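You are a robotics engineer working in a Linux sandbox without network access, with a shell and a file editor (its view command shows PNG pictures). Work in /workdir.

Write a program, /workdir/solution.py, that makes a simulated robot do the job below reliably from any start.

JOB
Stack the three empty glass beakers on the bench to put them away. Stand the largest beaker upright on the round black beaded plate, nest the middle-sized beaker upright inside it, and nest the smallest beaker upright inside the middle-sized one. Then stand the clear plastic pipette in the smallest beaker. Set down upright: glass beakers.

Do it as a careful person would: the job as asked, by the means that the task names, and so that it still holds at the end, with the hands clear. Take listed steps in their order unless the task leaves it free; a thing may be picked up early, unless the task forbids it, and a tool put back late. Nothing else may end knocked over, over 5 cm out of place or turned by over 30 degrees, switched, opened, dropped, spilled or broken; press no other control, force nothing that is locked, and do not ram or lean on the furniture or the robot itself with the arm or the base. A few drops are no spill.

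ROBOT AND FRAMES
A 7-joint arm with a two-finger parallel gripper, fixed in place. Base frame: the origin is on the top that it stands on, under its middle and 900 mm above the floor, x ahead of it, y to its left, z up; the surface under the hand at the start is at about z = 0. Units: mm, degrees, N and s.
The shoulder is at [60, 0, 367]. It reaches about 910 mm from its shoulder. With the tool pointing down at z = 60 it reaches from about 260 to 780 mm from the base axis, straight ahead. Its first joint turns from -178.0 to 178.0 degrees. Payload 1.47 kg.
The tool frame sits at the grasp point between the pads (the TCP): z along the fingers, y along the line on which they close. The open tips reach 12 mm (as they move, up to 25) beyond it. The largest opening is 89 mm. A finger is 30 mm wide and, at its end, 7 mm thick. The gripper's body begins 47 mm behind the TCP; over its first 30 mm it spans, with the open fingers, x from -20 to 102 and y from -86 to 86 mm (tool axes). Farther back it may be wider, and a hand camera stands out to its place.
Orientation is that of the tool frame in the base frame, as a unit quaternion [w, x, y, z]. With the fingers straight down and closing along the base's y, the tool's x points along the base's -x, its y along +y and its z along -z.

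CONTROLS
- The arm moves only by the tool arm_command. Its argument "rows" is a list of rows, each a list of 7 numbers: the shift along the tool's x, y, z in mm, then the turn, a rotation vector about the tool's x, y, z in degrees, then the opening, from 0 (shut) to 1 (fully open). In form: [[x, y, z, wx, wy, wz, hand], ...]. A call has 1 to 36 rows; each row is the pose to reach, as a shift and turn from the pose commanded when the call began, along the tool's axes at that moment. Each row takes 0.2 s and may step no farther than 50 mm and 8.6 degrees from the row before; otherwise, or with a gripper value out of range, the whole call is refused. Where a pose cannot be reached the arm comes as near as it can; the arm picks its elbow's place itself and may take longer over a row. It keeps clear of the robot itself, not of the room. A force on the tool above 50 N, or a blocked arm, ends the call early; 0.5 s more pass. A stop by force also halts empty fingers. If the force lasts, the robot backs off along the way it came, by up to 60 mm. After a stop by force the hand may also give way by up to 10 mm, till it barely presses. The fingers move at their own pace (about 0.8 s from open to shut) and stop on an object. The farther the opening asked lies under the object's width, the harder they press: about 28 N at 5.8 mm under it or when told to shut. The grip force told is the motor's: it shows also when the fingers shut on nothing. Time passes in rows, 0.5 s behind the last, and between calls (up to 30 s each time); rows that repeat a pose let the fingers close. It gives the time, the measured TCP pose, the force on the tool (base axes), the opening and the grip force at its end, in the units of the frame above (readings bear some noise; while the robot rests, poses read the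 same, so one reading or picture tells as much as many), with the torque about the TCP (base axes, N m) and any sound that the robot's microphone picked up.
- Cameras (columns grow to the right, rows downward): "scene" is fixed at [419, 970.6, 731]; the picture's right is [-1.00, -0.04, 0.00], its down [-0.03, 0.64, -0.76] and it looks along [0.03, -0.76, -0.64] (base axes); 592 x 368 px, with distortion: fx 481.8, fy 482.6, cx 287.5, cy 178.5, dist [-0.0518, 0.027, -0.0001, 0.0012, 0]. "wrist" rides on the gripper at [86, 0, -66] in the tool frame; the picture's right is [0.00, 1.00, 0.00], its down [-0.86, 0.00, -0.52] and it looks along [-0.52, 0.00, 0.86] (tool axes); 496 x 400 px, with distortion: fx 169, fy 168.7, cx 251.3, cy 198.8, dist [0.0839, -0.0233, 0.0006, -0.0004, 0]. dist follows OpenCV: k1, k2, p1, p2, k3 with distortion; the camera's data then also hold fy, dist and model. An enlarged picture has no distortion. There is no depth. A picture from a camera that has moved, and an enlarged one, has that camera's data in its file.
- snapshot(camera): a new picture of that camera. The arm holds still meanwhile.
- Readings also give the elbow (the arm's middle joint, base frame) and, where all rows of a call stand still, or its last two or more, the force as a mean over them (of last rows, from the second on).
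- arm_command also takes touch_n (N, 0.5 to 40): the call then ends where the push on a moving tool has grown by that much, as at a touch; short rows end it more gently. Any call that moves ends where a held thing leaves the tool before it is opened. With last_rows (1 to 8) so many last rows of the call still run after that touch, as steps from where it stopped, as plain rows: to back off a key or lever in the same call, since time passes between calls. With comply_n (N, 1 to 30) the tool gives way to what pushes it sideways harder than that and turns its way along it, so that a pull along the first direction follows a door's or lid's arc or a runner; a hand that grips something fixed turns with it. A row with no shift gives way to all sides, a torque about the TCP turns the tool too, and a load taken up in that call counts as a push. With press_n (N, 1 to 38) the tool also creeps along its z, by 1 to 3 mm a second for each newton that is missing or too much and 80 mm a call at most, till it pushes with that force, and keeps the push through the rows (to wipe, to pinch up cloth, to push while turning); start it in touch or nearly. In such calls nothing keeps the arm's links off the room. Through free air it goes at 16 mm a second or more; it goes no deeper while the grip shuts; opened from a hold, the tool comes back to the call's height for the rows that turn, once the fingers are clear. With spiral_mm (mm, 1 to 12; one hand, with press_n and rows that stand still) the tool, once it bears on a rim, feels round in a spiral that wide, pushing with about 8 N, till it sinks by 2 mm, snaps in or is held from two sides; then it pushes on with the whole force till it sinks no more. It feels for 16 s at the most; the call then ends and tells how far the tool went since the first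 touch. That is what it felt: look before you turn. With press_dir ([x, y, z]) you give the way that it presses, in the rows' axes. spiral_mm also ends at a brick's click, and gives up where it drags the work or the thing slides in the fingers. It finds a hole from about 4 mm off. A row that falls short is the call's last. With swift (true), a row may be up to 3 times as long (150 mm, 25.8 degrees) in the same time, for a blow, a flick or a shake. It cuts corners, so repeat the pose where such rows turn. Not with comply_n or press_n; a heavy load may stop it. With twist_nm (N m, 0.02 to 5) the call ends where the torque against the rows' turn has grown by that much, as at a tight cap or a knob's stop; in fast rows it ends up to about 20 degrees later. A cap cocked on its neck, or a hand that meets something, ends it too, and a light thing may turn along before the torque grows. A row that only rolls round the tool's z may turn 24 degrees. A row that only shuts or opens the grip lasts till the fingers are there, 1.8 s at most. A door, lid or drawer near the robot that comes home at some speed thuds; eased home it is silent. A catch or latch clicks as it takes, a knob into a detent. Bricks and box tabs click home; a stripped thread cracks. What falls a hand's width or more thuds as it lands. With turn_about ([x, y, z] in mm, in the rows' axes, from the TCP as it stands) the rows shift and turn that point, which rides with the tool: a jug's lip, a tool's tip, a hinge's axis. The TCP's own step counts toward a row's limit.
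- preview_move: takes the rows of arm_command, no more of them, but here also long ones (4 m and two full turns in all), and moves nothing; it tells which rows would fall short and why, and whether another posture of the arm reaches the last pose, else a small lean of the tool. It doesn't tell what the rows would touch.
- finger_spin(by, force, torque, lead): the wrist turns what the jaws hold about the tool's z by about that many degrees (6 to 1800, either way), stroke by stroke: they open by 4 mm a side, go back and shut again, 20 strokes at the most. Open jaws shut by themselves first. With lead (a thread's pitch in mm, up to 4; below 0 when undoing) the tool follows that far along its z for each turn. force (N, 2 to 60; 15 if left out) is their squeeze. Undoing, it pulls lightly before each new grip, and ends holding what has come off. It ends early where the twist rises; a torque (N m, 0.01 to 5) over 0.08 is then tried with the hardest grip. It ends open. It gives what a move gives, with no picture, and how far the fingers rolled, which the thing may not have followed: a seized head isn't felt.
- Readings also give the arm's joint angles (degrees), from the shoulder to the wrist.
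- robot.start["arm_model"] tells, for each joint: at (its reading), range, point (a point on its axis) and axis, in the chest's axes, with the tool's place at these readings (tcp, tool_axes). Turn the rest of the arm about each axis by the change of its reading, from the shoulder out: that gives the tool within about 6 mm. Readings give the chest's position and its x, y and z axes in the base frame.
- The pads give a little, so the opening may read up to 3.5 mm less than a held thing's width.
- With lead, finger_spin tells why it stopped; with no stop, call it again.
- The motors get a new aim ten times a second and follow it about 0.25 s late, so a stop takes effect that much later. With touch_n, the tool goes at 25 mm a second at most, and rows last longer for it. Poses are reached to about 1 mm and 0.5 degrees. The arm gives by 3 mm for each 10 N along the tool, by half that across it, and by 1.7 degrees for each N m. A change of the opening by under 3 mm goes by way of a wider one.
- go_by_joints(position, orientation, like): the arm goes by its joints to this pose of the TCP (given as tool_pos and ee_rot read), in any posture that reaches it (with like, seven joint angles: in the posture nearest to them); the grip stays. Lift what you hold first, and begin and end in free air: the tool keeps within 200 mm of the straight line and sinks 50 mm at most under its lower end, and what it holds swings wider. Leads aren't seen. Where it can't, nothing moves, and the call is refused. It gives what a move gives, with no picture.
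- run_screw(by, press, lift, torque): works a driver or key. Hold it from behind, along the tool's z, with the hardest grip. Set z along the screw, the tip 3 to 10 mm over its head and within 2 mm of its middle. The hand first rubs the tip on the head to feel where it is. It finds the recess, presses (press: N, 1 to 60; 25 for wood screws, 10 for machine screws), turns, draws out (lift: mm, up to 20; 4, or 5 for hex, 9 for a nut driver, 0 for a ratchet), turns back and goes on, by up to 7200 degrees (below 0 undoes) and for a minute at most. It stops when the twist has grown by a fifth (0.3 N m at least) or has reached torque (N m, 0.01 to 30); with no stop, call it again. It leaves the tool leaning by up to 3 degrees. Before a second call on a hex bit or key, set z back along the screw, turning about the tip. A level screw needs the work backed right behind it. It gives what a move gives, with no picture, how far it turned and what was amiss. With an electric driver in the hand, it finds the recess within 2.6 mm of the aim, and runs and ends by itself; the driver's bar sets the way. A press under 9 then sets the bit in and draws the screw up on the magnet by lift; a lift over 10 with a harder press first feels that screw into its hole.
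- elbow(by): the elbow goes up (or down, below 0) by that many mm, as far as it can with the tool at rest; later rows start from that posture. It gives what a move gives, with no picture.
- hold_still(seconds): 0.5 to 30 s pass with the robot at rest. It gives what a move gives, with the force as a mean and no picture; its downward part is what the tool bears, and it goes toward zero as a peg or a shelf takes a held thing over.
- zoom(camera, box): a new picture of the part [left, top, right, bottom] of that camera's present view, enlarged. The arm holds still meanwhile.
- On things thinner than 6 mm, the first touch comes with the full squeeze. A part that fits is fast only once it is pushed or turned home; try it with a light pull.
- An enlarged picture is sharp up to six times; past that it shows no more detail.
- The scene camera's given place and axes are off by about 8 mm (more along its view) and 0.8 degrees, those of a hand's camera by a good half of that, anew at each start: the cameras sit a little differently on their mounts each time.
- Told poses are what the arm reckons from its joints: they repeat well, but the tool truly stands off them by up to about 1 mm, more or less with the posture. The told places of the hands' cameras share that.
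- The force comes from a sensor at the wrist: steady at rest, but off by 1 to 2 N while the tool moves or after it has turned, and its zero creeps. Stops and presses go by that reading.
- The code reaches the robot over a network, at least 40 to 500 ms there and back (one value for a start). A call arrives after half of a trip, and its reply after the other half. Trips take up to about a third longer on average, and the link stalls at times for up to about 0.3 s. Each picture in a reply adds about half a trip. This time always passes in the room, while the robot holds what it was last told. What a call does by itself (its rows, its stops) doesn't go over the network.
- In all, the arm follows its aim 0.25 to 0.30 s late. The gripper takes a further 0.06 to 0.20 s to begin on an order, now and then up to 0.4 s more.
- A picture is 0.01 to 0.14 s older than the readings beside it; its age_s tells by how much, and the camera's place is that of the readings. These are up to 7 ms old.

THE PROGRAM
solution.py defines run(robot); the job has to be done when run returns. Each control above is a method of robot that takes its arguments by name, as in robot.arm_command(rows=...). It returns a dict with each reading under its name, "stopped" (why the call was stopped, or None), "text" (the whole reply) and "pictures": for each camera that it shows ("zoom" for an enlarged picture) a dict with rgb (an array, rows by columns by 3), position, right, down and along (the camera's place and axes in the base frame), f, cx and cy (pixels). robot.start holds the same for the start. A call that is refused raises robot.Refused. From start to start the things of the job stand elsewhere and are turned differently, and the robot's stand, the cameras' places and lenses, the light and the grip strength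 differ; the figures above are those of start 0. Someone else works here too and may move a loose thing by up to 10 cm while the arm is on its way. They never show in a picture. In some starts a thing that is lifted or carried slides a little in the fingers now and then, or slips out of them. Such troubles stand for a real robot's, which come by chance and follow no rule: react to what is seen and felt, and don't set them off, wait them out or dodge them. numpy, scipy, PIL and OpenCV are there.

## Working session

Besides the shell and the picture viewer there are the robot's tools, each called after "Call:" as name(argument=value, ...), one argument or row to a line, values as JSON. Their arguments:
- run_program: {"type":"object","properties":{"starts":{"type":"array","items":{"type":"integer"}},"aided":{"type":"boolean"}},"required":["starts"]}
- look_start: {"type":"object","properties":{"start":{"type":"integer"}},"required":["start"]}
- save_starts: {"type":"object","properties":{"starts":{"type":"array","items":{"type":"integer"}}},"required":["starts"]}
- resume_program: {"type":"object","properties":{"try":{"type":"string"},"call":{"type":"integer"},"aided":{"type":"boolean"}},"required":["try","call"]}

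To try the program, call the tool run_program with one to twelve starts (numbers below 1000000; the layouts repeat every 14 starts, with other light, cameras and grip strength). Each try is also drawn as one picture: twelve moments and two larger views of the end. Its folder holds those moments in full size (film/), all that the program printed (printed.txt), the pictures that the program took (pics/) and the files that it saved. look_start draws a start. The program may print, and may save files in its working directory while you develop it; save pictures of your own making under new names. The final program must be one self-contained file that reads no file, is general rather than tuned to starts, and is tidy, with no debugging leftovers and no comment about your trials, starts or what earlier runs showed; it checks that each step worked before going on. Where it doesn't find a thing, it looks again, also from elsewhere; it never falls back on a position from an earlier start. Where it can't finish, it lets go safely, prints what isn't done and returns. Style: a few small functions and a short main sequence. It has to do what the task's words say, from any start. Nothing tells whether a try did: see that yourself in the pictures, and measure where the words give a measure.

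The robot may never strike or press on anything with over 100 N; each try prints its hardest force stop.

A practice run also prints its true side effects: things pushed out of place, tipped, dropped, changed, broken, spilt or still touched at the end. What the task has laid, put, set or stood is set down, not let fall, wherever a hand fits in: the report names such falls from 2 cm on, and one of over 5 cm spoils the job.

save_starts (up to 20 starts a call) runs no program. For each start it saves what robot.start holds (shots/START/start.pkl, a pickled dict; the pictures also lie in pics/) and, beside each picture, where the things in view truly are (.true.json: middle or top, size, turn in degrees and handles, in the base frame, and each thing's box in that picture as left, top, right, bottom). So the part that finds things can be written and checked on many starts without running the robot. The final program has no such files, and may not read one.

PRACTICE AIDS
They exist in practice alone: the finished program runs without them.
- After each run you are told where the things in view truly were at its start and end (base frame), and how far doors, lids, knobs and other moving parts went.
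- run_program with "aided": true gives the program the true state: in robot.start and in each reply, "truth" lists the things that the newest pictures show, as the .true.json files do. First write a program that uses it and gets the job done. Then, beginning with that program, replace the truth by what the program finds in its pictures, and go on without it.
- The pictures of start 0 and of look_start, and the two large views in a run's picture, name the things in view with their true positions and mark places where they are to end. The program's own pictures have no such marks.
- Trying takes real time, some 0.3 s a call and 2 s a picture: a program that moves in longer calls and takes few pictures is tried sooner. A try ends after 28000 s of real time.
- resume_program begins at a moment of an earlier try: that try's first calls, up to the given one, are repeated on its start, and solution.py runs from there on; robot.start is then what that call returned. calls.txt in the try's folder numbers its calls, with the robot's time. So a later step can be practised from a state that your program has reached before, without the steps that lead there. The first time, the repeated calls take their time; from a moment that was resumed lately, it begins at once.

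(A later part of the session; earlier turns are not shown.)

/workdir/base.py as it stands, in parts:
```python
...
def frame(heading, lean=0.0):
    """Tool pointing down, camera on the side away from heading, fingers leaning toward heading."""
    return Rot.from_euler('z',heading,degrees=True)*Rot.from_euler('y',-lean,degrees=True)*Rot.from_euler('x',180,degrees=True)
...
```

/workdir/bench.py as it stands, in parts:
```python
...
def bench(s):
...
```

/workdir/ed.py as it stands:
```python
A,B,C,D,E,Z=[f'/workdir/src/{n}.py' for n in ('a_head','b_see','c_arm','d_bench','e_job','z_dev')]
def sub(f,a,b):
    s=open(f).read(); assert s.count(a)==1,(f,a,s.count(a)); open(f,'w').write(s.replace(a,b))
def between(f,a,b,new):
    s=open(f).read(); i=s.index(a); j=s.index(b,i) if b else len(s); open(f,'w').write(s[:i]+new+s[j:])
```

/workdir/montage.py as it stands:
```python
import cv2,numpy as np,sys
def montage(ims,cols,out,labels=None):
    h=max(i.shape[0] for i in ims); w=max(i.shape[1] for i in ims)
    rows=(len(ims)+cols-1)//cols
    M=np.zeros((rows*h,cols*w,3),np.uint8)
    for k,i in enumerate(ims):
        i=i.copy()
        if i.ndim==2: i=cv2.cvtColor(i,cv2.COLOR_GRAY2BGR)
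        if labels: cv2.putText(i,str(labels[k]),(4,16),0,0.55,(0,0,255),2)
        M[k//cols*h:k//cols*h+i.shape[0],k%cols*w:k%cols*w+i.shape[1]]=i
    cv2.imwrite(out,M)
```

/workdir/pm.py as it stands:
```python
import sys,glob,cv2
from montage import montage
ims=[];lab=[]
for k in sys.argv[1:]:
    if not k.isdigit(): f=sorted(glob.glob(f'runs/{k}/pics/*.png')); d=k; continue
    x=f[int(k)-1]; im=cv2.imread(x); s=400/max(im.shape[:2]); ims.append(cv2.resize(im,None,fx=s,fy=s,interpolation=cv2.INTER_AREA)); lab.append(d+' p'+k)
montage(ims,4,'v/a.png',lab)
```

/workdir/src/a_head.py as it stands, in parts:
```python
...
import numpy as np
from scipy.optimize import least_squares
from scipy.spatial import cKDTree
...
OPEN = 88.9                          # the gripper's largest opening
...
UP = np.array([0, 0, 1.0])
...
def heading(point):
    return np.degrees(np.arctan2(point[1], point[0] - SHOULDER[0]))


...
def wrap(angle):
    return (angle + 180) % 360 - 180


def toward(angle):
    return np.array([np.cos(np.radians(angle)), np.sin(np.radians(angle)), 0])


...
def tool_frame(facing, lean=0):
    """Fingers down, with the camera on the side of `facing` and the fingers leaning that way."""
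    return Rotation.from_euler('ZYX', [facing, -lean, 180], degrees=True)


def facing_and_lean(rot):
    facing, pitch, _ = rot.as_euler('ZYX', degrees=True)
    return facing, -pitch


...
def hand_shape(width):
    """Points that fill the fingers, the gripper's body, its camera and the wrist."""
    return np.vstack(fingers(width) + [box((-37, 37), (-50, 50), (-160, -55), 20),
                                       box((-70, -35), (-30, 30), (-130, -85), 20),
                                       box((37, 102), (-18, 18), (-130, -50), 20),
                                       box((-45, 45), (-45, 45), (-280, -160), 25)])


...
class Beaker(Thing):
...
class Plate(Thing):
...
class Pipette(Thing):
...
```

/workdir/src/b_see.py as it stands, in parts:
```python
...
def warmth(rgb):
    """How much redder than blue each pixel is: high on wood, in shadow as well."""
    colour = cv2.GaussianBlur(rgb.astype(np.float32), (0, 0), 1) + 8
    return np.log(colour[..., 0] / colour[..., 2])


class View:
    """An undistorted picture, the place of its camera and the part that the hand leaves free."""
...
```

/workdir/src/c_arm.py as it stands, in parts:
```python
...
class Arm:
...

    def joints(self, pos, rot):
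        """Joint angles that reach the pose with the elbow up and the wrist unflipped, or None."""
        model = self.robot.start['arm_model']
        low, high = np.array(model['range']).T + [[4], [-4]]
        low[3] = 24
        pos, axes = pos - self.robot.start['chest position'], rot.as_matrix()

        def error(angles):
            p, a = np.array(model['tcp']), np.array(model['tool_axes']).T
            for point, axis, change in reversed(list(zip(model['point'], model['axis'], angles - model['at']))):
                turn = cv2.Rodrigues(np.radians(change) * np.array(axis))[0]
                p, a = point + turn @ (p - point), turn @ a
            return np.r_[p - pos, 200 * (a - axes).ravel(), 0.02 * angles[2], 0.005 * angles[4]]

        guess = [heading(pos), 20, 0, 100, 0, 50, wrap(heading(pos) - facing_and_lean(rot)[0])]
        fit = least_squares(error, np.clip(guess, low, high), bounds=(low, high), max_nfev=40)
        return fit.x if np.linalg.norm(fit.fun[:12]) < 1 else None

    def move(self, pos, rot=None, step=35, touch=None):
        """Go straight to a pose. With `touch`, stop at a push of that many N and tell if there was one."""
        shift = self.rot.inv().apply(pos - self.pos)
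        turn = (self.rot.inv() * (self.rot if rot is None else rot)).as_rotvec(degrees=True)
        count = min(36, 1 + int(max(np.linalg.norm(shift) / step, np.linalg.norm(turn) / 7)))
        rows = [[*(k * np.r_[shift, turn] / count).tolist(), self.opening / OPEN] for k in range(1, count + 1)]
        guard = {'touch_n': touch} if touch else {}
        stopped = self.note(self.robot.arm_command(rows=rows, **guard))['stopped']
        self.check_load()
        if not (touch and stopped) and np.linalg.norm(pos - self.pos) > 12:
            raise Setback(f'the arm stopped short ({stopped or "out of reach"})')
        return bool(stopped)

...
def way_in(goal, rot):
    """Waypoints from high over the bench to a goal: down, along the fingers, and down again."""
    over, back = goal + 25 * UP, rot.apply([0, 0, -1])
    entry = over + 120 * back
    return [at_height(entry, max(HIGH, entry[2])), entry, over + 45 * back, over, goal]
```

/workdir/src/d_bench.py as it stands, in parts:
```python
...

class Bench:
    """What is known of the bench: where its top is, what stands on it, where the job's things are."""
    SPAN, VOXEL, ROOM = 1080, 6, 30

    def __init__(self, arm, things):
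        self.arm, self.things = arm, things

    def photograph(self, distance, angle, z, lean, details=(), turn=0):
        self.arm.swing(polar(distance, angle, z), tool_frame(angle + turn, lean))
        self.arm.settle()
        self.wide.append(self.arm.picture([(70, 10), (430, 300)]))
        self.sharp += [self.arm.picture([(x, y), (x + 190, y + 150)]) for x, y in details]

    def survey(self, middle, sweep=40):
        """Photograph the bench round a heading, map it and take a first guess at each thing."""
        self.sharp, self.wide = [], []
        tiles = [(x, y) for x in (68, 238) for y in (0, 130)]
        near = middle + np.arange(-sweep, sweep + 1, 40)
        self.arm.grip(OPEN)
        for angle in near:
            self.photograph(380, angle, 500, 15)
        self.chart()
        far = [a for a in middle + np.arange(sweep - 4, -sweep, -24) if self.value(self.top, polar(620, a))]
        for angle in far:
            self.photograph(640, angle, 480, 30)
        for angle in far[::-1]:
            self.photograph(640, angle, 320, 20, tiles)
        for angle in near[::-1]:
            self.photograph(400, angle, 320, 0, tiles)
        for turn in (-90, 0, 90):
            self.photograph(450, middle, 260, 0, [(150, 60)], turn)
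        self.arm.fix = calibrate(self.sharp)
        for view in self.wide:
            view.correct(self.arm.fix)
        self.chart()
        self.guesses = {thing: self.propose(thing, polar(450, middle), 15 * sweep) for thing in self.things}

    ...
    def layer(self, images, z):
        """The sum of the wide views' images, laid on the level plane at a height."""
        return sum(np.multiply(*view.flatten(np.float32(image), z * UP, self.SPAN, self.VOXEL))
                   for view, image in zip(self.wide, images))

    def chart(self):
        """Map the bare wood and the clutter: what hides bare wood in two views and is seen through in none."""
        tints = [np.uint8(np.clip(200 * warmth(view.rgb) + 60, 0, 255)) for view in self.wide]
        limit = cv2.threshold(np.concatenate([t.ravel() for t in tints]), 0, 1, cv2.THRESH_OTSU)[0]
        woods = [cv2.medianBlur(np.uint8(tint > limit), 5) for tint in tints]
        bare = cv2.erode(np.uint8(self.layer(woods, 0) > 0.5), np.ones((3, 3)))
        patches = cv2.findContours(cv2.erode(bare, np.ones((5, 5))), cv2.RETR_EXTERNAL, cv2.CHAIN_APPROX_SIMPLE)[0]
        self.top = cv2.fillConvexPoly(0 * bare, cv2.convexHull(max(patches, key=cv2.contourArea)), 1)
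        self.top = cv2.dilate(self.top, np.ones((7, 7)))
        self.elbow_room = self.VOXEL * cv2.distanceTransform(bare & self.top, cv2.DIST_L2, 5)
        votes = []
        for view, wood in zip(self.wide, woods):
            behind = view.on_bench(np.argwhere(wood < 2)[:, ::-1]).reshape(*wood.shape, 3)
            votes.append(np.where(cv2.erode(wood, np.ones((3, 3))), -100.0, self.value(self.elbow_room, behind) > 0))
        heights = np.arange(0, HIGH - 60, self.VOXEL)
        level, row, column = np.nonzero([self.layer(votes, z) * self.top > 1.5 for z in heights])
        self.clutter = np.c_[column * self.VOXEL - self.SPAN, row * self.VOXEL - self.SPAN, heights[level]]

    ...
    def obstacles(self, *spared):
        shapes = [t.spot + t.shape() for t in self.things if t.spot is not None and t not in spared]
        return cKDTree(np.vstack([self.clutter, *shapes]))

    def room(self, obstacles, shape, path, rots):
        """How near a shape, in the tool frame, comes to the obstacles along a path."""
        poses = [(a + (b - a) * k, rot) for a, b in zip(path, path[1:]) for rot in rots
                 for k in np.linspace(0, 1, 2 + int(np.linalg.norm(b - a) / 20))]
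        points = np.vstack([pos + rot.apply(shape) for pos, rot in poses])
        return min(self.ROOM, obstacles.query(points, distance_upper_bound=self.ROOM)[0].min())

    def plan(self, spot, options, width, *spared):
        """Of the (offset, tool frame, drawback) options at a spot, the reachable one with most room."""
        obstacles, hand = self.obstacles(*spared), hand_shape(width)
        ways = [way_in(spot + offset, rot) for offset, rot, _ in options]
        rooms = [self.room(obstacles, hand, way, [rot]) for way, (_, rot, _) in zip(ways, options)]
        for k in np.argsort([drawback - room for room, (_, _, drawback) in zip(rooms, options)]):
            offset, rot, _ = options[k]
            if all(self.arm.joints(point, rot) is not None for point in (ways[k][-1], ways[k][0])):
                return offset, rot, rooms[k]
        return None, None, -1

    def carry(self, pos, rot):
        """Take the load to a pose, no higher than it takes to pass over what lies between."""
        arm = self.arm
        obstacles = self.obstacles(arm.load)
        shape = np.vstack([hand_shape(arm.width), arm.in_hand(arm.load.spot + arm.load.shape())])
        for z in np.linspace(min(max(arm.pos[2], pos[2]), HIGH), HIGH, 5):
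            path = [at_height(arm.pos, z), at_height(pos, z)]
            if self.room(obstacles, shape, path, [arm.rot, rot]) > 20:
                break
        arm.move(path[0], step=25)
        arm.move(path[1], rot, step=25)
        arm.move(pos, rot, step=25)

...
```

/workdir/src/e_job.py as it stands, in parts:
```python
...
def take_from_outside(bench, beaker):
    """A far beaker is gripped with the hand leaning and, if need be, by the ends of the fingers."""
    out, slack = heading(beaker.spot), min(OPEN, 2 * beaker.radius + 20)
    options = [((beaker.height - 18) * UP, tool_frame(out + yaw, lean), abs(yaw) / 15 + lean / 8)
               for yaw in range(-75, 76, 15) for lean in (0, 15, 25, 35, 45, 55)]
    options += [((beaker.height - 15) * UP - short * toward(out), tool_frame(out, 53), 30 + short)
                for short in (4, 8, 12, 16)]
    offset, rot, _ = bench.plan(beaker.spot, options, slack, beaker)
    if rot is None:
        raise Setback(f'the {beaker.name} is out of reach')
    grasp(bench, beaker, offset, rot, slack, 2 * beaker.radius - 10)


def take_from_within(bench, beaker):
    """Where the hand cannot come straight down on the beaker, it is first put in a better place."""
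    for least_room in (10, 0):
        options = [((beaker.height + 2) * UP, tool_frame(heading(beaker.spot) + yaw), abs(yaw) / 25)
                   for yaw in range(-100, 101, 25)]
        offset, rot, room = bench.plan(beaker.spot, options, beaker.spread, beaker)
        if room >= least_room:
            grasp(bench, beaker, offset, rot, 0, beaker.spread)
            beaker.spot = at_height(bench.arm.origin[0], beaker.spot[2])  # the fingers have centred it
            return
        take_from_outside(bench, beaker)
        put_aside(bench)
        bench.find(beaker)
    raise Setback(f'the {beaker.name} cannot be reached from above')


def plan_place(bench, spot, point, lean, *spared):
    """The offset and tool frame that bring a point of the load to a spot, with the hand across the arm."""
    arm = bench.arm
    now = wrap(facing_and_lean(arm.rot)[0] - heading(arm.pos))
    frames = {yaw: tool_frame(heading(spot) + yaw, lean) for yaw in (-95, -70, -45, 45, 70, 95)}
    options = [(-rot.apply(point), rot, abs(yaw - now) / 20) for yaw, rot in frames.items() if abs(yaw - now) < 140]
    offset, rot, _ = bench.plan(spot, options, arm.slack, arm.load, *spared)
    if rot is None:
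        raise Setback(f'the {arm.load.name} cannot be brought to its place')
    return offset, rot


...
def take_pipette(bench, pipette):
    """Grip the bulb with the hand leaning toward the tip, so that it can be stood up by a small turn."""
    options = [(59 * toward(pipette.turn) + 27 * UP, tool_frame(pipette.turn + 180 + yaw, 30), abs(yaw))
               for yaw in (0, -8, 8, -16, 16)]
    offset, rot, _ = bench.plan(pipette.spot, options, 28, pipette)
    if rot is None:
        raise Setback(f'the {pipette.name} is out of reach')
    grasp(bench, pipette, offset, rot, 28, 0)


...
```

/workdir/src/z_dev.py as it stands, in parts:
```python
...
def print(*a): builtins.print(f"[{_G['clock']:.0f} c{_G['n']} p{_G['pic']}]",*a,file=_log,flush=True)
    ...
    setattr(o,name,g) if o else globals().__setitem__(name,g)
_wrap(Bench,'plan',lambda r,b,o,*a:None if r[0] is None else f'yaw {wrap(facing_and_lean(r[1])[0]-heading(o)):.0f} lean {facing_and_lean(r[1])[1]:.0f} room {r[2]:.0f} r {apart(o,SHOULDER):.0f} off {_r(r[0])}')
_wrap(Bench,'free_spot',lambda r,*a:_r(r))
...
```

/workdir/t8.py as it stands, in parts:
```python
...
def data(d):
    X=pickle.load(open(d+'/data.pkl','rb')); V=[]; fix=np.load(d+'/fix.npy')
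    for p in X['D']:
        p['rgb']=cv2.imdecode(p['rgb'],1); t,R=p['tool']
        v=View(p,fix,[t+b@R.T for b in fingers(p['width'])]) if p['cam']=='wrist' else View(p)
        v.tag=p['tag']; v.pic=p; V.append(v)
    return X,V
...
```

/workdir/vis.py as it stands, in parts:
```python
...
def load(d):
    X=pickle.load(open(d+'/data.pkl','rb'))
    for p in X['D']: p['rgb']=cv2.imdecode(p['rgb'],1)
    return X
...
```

View /workdir/runs/012_start10/film.png

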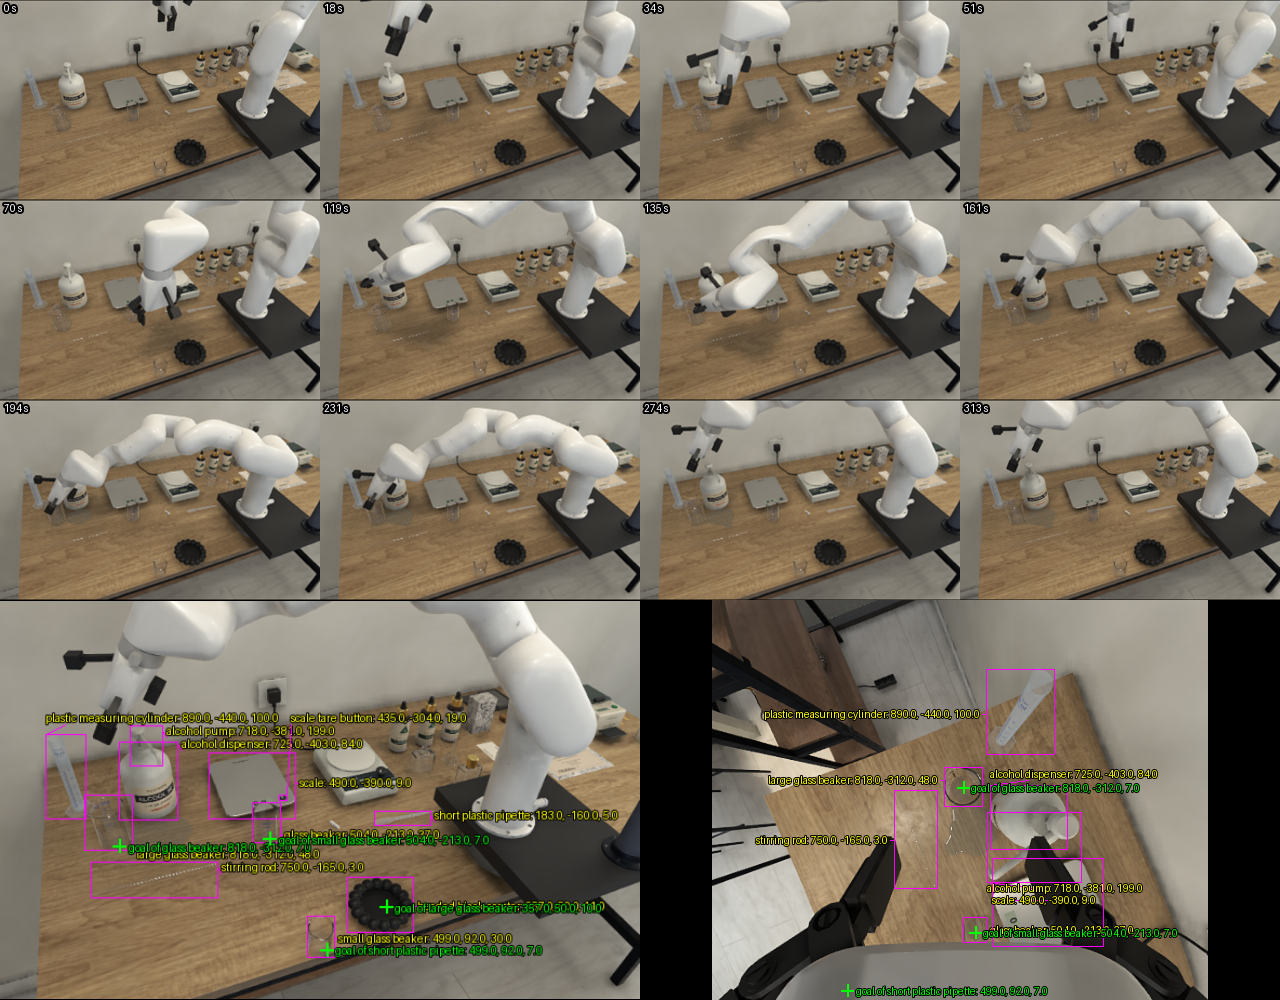

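```bash
cd /workdir; python3 - <<'EOF'
import json,glob
seen={}
for f in sorted(glob.glob('shots/*/pics/*.true.json')):
    for t in json.load(open(f))['things']:
        if t['name'] not in seen: seen[t['name']]=(f,t)
for n,(f,t) in seen.items(): print(n,f[6:9],{k:v for k,v in t.items() if k in('centre','size','yaw')})
EOF
```

```text
large glass beaker 0/p {'centre': [646.0, 519.0, 48.0], 'size': [72.0, 72.0, 95.0], 'yaw': -124.0}
beaded black coaster 0/p {'centre': [321.0, 300.0, 11.0], 'size': [125.0, 125.0, 21.0], 'yaw': -152.0}
glass beaker 0/p {'centre': [664.0, 330.0, 37.0], 'size': [54.0, 54.0, 73.0], 'yaw': 116.0}
small glass beaker 0/p {'centre': [407.0, 405.0, 30.0], 'size': [46.0, 46.0, 60.0], 'yaw': 113.0}
short plastic pipette 0/p {'centre': [278.0, 52.0, 5.0], 'size': [13.0, 13.0, 156.0], 'yaw': 132.0}
magnetic stir bar 0/p {'centre': [417.0, 147.0, 4.0], 'size': [30.0, 9.0, 9.0], 'yaw': -25.0}
scale tare button 0/p {'centre': [558.0, 128.0, 19.0]}
stirrer speed dial 0/p {'centre': [365.0, -23.0, 57.0]}
magnetic stirrer 0/p {'centre': [438.0, -42.0, 25.0], 'size': [150.0, 200.0, 50.0], 'yaw': -135.0}
dropper cap 10/ {'centre': [60.0, -420.0, 85.0], 'size': [29.0, 29.0, 131.0], 'yaw': 180.0}
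magnetic stirrer plug 10/ {'centre': [350.0, -638.0, 110.0], 'size': [36.0, 40.0, 43.0], 'yaw': 180.0}
scale 10/ {'centre': [490.0, -390.0, 9.0], 'size': [170.0, 220.0, 18.0], 'yaw': 180.0}
magnetic stirrer cord 10/ {'centre': [313.0, -547.0, 15.0]}
dropper bottle 10/ {'centre': [60.0, -420.0, 64.0], 'size': [48.0, 48.0, 127.0], 'yaw': 180.0}
unlabelled perfume bottle 10/ {'centre': [50.0, -310.0, 36.0], 'size': [58.0, 34.0, 71.0], 'yaw': 175.0}
alcohol pump 11/ {'centre': [730.0, -388.0, 199.0]}
perfume bottle cap 12/ {'centre': [240.0, -71.0, 73.0], 'size': [28.0, 28.0, 24.0], 'yaw': -130.0}
atomiser button 12/ {'centre': [170.0, -141.0, 108.0]}
short glass funnel 13/ {'centre': [297.0, -155.0, 35.0], 'size': [48.0, 45.0, 70.0], 'yaw': -45.0}
```

View /workdir/v/b.png

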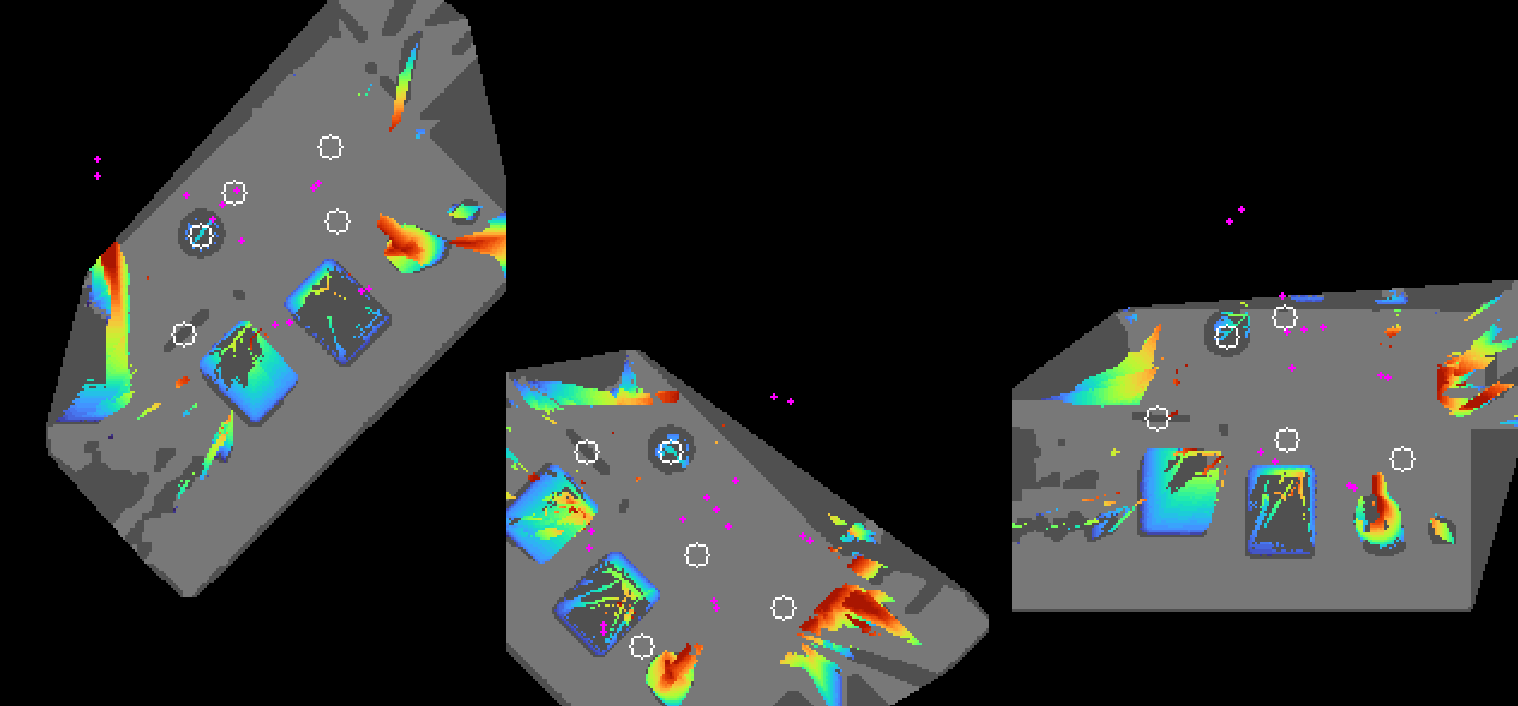

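```bash
cd /workdir && cat > off.py <<'EOF'
exec(''.join(open(f'/workdir/src/{n}.py').read() for n in ('a_head','b_see','c_arm','d_bench','e_job')))
import pickle,sys,time
from montage import montage
class _R:
    def __init__(s,k): s.start=pickle.load(open(f'/workdir/shots/{k%14}/start.pkl','rb'))
def load(d):
    X=pickle.load(open(d+'/survey.pkl','rb')); V=[]
    for e in X['wide']:
        v=View.__new__(View); v.__dict__.update(e); v.rgb=cv2.imdecode(e['rgb'],1); v.free=cv2.imdecode(e['free'],0); V.append(v)
    things=[Plate('plate',62.5,21),Beaker('large beaker',36.2,95,floor=4),Beaker('middle-sized beaker',27.2,73,floor=5,spread=20),Beaker('small beaker',23.2,60,floor=4,spread=12),Pipette('pipette',78,13)]
    for t,(n,s,u) in zip(things,X['things']): t.spot,t.turn,t.seen=s,u,True
    b=Bench(Arm(_R(int(d.split('start')[1]))),things); b.wide=V; b.clutter,b.top,b.elbow_room=X['clutter'],X['top'],X['room']
    return b,X
EOF
cat > t15.py <<'EOF'
exec(open('off.py').read())
b,X=load('runs/012_start10'); L=b.things[1]; L.spot=np.array([817.5,-312.6,0]); out=heading(L.spot)
C=b.clutter; m=(np.abs(C[:,0]-730)<90)&(C[:,1]>-480)&(C[:,1]<-250); c=C[m]
for z in range(0,240,12):
    k=c[c[:,2]==z]
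    if len(k): print(z,k[:,0].min(),k[:,0].max(),k[:,1].min(),k[:,1].max())
ob=b.obstacles(L); hand=hand_shape(OPEN)
print('    ',*[f'{l:7d}' for l in (25,35,45,55,65,75)])
for yaw in range(-50,21,10):
    row=[]
    for lean in (25,35,45,55,65,75):
        rot=tool_frame(out+yaw,lean); w=way_in(L.spot+77*UP,rot)
        row.append(f"{b.room(ob,hand,w,[rot]):3.0f}/{b.room(ob,hand,w[3:],[rot]):2.0f}{'*' if b.arm.joints(w[-1],rot) is not None else ' '}")
    print(f'{yaw:4d}',*row)
EOF
python3 t15.py; python3 pm.py 012_start10 45 46 47 48 49 50
```

```text
12 750 750 -402 -402
24 678 792 -468 -360
36 678 792 -468 -360
48 678 792 -462 -360
60 678 792 -474 -348
72 672 786 -474 -348
84 678 786 -474 -342
96 678 786 -468 -342
108 678 786 -468 -348
120 678 780 -462 -336
132 678 780 -456 -324
144 714 774 -450 -312
156 714 768 -444 -300
168 714 762 -444 -300
180 714 762 -438 -300
192 714 756 -432 -300
204 720 750 -426 -306
216 726 744 -414 -306
228 720 744 -402 -306
          25      35      45      55      65      75
 -50   1/ 1    1/ 2    1/ 3    3/ 3    5/ 7    4/13 
 -40   1/ 1    1/ 1    1/ 2*   1/ 3*   2/ 2*   5/ 5*
 -30   1/ 1    1/ 1*   1/ 1*   1/ 1*   2/ 2*   1/ 1*
 -20   0/ 1    1/ 1*   0/ 0*   1/ 1*   1/ 1*   2/ 2*
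 -10   1/ 1    0/ 1*   0/ 2*   1/ 1*   0/ 1*   0/ 1*
   0   1/ 1    0/ 1*   0/ 1*   1/ 1*   1/ 1*   1/ 1*
  10   1/ 1    0/ 1*   0/ 1*   0/ 0*   0/ 1*   0/ 0*
  20   0/ 0    1/ 1*   0/ 1*   0/ 0*   0/ 0*   0/ 0*
```

View /workdir/runs/012_start10/film/

```text
3.0M	/workdir/runs/012_start10/film/
268K	/workdir/runs/012_start10/film/00_0s.png
244K	/workdir/runs/012_start10/film/01_18s.png
244K	/workdir/runs/012_start10/film/02_34s.png
244K	/workdir/runs/012_start10/film/03_51s.png
240K	/workdir/runs/012_start10/film/04_70s.png
252K	/workdir/runs/012_start10/film/05_119s.png
248K	/workdir/runs/012_start10/film/06_135s.png
252K	/workdir/runs/012_start10/film/07_161s.png
244K	/workdir/runs/012_start10/film/08_194s.png
244K	/workdir/runs/012_start10/film/09_231s.png
252K	/workdir/runs/012_start10/film/10_274s.png
276K	/workdir/runs/012_start10/film/11_313s.png
```

```bash
cd /workdir && cat > t15.py <<'EOF'
exec(open('off.py').read())
b,X=load('runs/012_start10'); L=b.things[1]; L.spot=np.array([817.5,-312.6,0]); out=heading(L.spot)
ob=b.obstacles(L); hand=hand_shape(OPEN)
for yaw,lean in ((-40,45),(-40,55),(-40,75),(-30,55),(-50,65)):
    rot=tool_frame(out+yaw,lean)
    for k,p in enumerate(way_in(L.spot+77*UP,rot)):
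        d,i=ob.query(p+rot.apply(hand)); j=d.argmin(); print(yaw,lean,k,round(d[j]),hand[j].round(),ob.data[i[j]],(d<6).sum())
ims=[cv2.resize(cv2.imread(f'runs/012_start10/film/{n}.png')[60:300,20:260],None,fx=2,fy=2,interpolation=cv2.INTER_CUBIC) for n in ('03_51s','06_135s','08_194s')]
ims+=[cv2.resize(v.rgb[...,::-1],(480,387)) for v in b.wide[3:9]]
montage(ims,3,'v/a.png')
EOF
python3 t15.py
```

```text
-40 45 0 69 [-15.  56.  12.] [ 726. -312.  234.] 0
-40 45 1 20 [15. 56. 12.] [ 732. -300.  186.] 0
-40 45 2 2 [ 10.  64. -33.] [ 738. -300.  162.] 7
-40 45 3 2 [ 10.  75. -50.] [ 738. -324.  144.] 26
-40 45 4 2 [ 20.  64. -90.] [ 738. -300.  156.] 13
-40 55 0 75 [-15.  56.  12.] [ 720. -306.  228.] 0
-40 55 1 32 [15. 56. 12.] [ 732. -300.  174.] 0
-40 55 2 5 [ 20.  64. -33.] [ 738. -300.  162.] 2
-40 55 3 3 [ 20.  74. -33.] [ 744. -336.  138.] 16
-40 55 4 3 [ 20.  74. -33.] [ 744. -336.  114.] 2
-40 75 0 83 [-15.  56.  12.] [ 720. -306.  228.] 0
-40 75 1 40 [  22.  -45. -232.] [738.  24. 216.] 0
-40 75 2 13 [15. 56. 12.] [ 750. -324.  132.] 0
-40 75 3 5 [ 20.  74. -33.] [ 744. -324.  132.] 2
-40 75 4 12 [ 20.  74. -33.] [ 744. -330.  114.] 0
-30 55 0 63 [-15.  56.  12.] [ 720. -312.  234.] 0
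-30 55 1 18 [15. 56. 12.] [ 732. -300.  174.] 0
-30 55 2 1 [ 20.  54. -42.] [ 738. -300.  168.] 14
-30 55 3 1 [ 10.  64. -50.] [ 744. -324.  138.] 35
-30 55 4 3 [ 20.  74. -33.] [ 750. -348.  114.] 11
-50 65 0 83 [-20. -86. -50.] [ 882. -114.  228.] 0
-50 65 1 5 [ -22.  -45. -232.] [762.  18. 228.] 1
-50 65 2 18 [15. 56. 12.] [ 750. -324.  132.] 0
-50 65 3 7 [ 20.  74. -33.] [ 744. -318.  138.] 0
-50 65 4 13 [15. 56. 12.] [ 756. -348.   84.] 0
```

View /workdir/v/a.png

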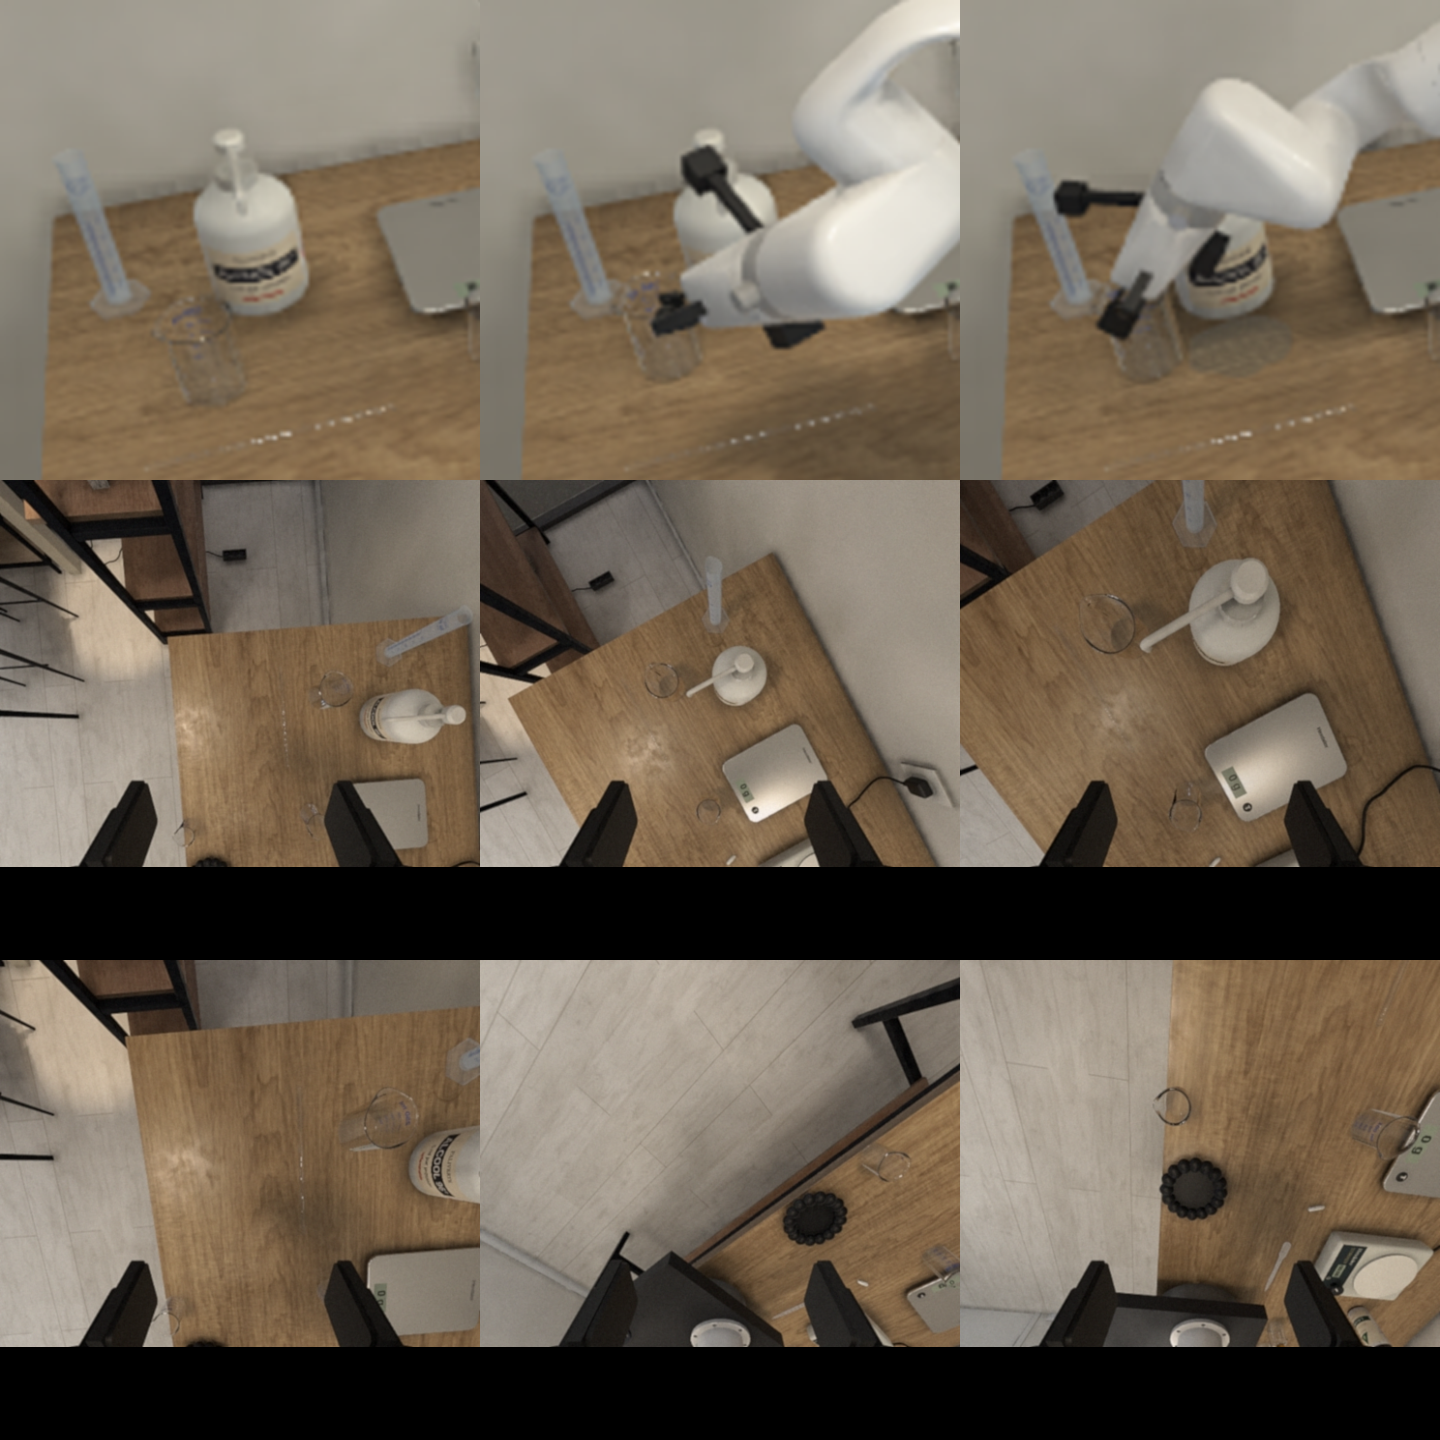

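```bash
cd /workdir && cat > t16.py <<'EOF'
exec(open('off.py').read())
b,X=load('runs/012_start10'); m=b.arm.robot.start['arm_model']
for k in m: print(k,m[k])
ims=[]
for d in ('012_start0','012_start9','012_start10','012_start11'):
    b,X=load('runs/'+d)
    tints=[np.uint8(np.clip(200*warmth(v.rgb)+60,0,255)) for v in b.wide]
    limit=cv2.threshold(np.concatenate([t.ravel() for t in tints]),0,1,cv2.THRESH_OTSU)[0]
    woods=[cv2.medianBlur(np.uint8(t>limit),5) for t in tints]
    w=b.layer(woods,0); n=b.layer([w*0+1 for w in woods],0)
    im=np.dstack([np.clip(n*20,0,255),255*w/np.maximum(n,1),255*((w>1.5)&(w>0.75*n))]).astype(np.uint8)
    ims.append(cv2.resize(im[::-1,120:],None,fx=1.5,fy=1.5,interpolation=0))
montage(ims,4,'v/a.png')
EOF
python3 t16.py
```

```text
at [-58.44, -9.57, 4.22, 121.89, 0.77, 67.68, 125.46]
range [[-175.0, 175.0], [-116.0, 118.0], [-175.0, 175.0], [-3.0, 181.0], [-175.0, 175.0], [-95.0, 178.0], [-175.0, 175.0]]
point [[60.0, 0.0, 0.0], [60.0, 0.0, 0.0], [34.5, 41.5, 289.0], [64.8, -0.5, 297.7], [266.4, -282.0, 239.2], [266.4, -282.0, 239.2], [310.4, -343.9, 142.1]]
axis [[0.0, 0.0, 1.0], [0.8521, 0.5234, 0.0], [-0.087, 0.1417, 0.9861], [0.8118, 0.5838, -0.0122], [0.5362, -0.7537, -0.3801], [0.8149, 0.5796, 0.0002], [0.0, 0.0004, -1.0]]
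slides [False, False, False, False, False, False, False]
tcp [310.4, -343.8, -7.7]
tool_axes [[-1.0, 0.0005, 0.0], [0.0005, 1.0, 0.0004], [0.0, 0.0004, -1.0]]
```

View /workdir/v/a.png

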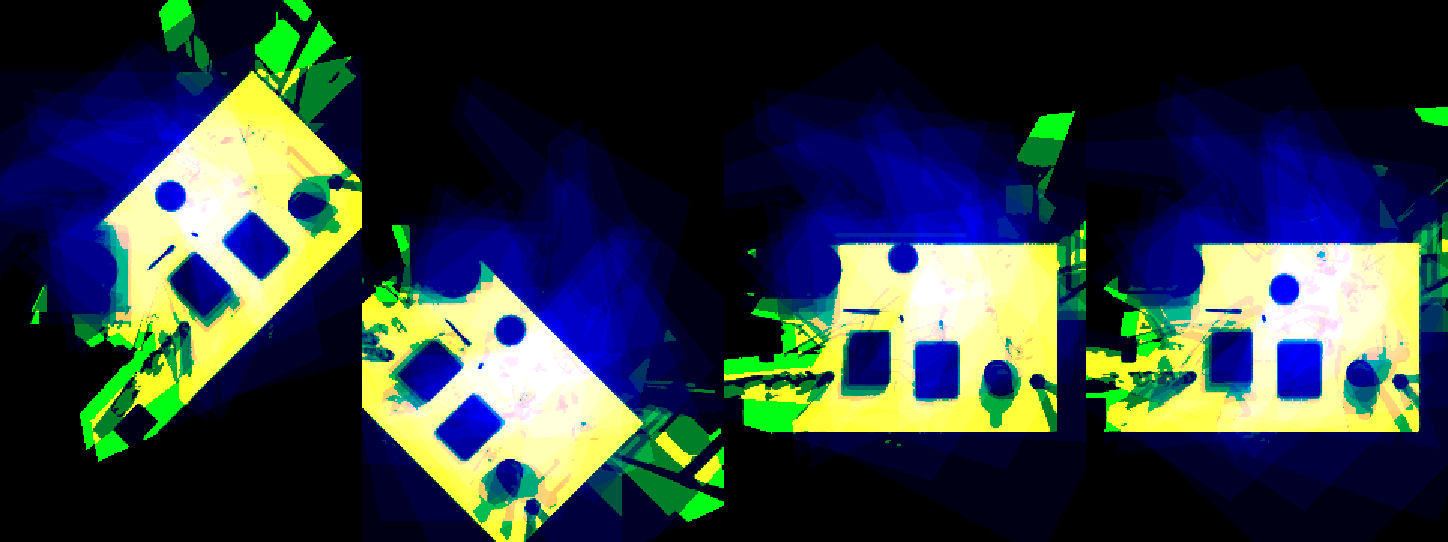

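```bash
cd /workdir && python3 - <<'EOF'
from ed import *
sub(A,'from scipy.optimize','from scipy.ndimage import binary_opening\nfrom scipy.optimize')
between(C,'    def joints(self','    def move(self','''    def forward(self, angles):
        """The places of the joints and of the tool, and the tool's axes, at these joint angles."""
        model = self.robot.start['arm_model']
        points, axes = np.array([*model['point'], model['tcp']]), np.array(model['tool_axes']).T
        for k in reversed(range(7)):
            turn = cv2.Rodrigues(np.radians(angles[k] - model['at'][k]) * np.array(model['axis'][k]))[0]
            points[k:], axes = points[k] + (points[k:] - points[k]) @ turn.T, turn @ axes
        return points + self.robot.start['chest position'], axes

    def joints(self, pos, rot):
        """Joint angles that reach the pose with the elbow up and the wrist unflipped, or None."""
        low, high = np.array(self.robot.start['arm_model']['range']).T + [[4], [-4]]
        low[3], wanted = 24, rot.as_matrix()

        def error(angles):
            points, axes = self.forward(angles)
            return np.r_[points[-1] - pos, 200 * (axes - wanted).ravel(), 0.02 * angles[2], 0.005 * angles[4]]

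        guess = [heading(pos), 20, 0, 100, 0, 50, wrap(heading(pos) - facing_and_lean(rot)[0])]
        fit = least_squares(error, np.clip(guess, low, high), bounds=(low, high), max_nfev=40)
        return fit.x if np.linalg.norm(fit.fun[:12]) < 1 else None

    def forearm(self, angles):
        """Points that fill the wrist's end of the forearm, in the tool frame."""
        points, axes = self.forward(angles)
        ball = 52 * Rotation.create_group('I').apply(UP)
        return (np.vstack([p + ball for p in np.linspace(points[4], points[3], 12)[:6]]) - points[-1]) @ axes

''')
sub(D,'    SPAN, VOXEL, ROOM = 1080, 6, 30','    SPAN, VOXEL = 1080, 6')
sub(D,'self.photograph(380, angle, 500, 15)','self.photograph(380, angle, 500, 30)')
between(D,'        bare = cv2.erode(np.uint8(self.layer','        votes = []','''        hits, looks = self.layer(woods, 0), self.layer(map(np.ones_like, woods), 0)
        agreed = cv2.erode(np.uint8(hits > np.maximum(1.5, 0.75 * looks)), np.ones((5, 5)))
        patches = cv2.findContours(agreed, cv2.RETR_EXTERNAL, cv2.CHAIN_APPROX_SIMPLE)[0]
        self.top = cv2.fillConvexPoly(0 * agreed, cv2.convexHull(max(patches, key=cv2.contourArea)), 1)
        self.top = cv2.dilate(self.top, np.ones((5, 5)))
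        bare = cv2.erode(self.top & (hits > 0.5), np.ones((3, 3)))
        self.elbow_room = self.VOXEL * cv2.distanceTransform(bare, cv2.DIST_L2, 5)
''')
sub(D,'''        level, row, column = np.nonzero([self.layer(votes, z) * self.top > 1.5 for z in heights])
''','''        solid = [self.layer(votes, z) * self.top > 1.5 for z in heights]
        level, row, column = np.nonzero(binary_opening(solid, np.ones((2, 2, 2))))
''')
between(D,'    def room(self','    def carry(self','''    def plan(self, spot, options, width, *spared):
        """Of the (offset, tool frame, drawback) options at a spot, the best one in reach, and its risk."""
        obstacles, hand = self.obstacles(*spared), hand_shape(width)
        ways = [way_in(spot + offset, rot) for offset, rot, _ in options]
        risks = [crowding(obstacles, hand, way, [rot]) for way, (_, rot, _) in zip(ways, options)]
        costs = [risk + drawback for risk, (_, _, drawback) in zip(risks, options)]
        least, best = np.inf, (None, None, np.inf)
        for k in np.argsort(costs):
            offset, rot, _ = options[k]
            angles = self.arm.joints(ways[k][-1], rot) if costs[k] < least else None
            if angles is not None and self.arm.joints(ways[k][0], rot) is not None:
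                more = crowding(obstacles, self.arm.forearm(angles), ways[k], [rot])
                if costs[k] + more < least:
                    least, best = costs[k] + more, (offset, rot, risks[k] + more)
        return best

''')
sub(D,'if self.room(obstacles, shape, path, [arm.rot, rot]) > 20:','if crowding(obstacles, shape, path, [arm.rot, rot]) < 1:')
sub(D,'''class Bench:
''','''def crowding(obstacles, shape, path, rots):
    """The risk that a shape, in the tool frame, meets an obstacle on a path: under 1 if it keeps well clear."""
    poses = [(a + (b - a) * k, rot) for a, b in zip(path, path[1:]) for rot in rots
             for k in np.linspace(0, 1, 2 + int(np.linalg.norm(b - a) / 20))]
    points = np.vstack([pos + rot.apply(shape) for pos, rot in poses])
    return np.exp(-obstacles.query(points, distance_upper_bound=35)[0] / 4).sum()


class Bench:
''')
between(E,'    options = [((beaker.height - 18)','    offset, rot, _ = bench.plan(beaker.spot, options, slack','''    options = [((beaker.height - 18) * UP - short * toward(out + yaw), tool_frame(out + yaw, lean),
                abs(yaw) / 40 + lean / 20 + 2 * short)
               for yaw in range(-80, 81, 10) for lean in (0, 15, 25, 35, 45, 55, 65)
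               for short in (0, 6, 12)[:3 if lean > 40 else 1]]
''')
sub(E,'for least_room in (10, 0):','for tolerable in (8, 100):')
sub(E,'''        offset, rot, room = bench.plan(beaker.spot, options, beaker.spread, beaker)
        if room >= least_room:''','''        offset, rot, risk = bench.plan(beaker.spot, options, beaker.spread, beaker)
        if risk < tolerable:''')
sub(E,'tool_frame(heading(beaker.spot) + yaw), abs(yaw) / 25)','tool_frame(heading(beaker.spot) + yaw), abs(yaw) / 50)')
sub(E,'abs(yaw - now) / 20)','abs(yaw - now) / 40)')
sub(E,'tool_frame(pipette.turn + 180 + yaw, 30), abs(yaw))','tool_frame(pipette.turn + 180 + yaw, 30), 3 * abs(yaw))')
sub(Z,'room {r[2]:.0f}','risk {r[2]:.1f}')
EOF
cat > t15.py <<'EOF'
exec(open('off.py').read())
ims=[]
for d in ('012_start0','012_start9','012_start11','012_start10'):
    b,X=load('runs/'+d); b.chart(); C=b.clutter; hm=np.zeros(b.top.shape)
    np.maximum.at(hm,((C[:,1]+1080)//6,(C[:,0]+1080)//6),C[:,2]+6)
    im=cv2.applyColorMap(np.uint8(hm),cv2.COLORMAP_TURBO); im[hm==0]=(b.top[...,None]*80+(b.elbow_room>0)[...,None]*40)[hm==0]
    r,c=np.nonzero(b.top); ims.append(cv2.resize(im[r.min():r.max(),c.min():c.max()][::-1],None,fx=2.5,fy=2.5,interpolation=0))
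montage(ims,2,'v/a.png')
L=b.things[1]; out=heading(L.spot)
for spot in ([817.5,-312.6,0],[798,-263,0]):
    L.spot=np.array(spot,float); out=heading(L.spot)
    options = [(77 * UP - short * toward(out + yaw), tool_frame(out + yaw, lean), abs(yaw) / 40 + lean / 20 + 2 * short) for yaw in range(-80, 81, 10) for lean in (0, 15, 25, 35, 45, 55, 65) for short in (0, 6, 12)[:3 if lean > 40 else 1]]
    t=time.time(); o,r,k=b.plan(L.spot,options,OPEN,L); print(o.round(),np.round(facing_and_lean(r))-[round(out),0],k,time.time()-t)
    rot=tool_frame(out,35); print(crowding(b.obstacles(L),hand_shape(OPEN),way_in(L.spot+77*UP,rot),[rot]))
EOF
python3 t15.py
```

```text
[ 0.  0. 77.] [-40.  65.] 11.034952630056976 5.117706537246704
440.4228618940978
[ 0.  0. 77.] [-50.  35.] 0.06745413807121395 4.5186285972595215
181.05612964959505
```

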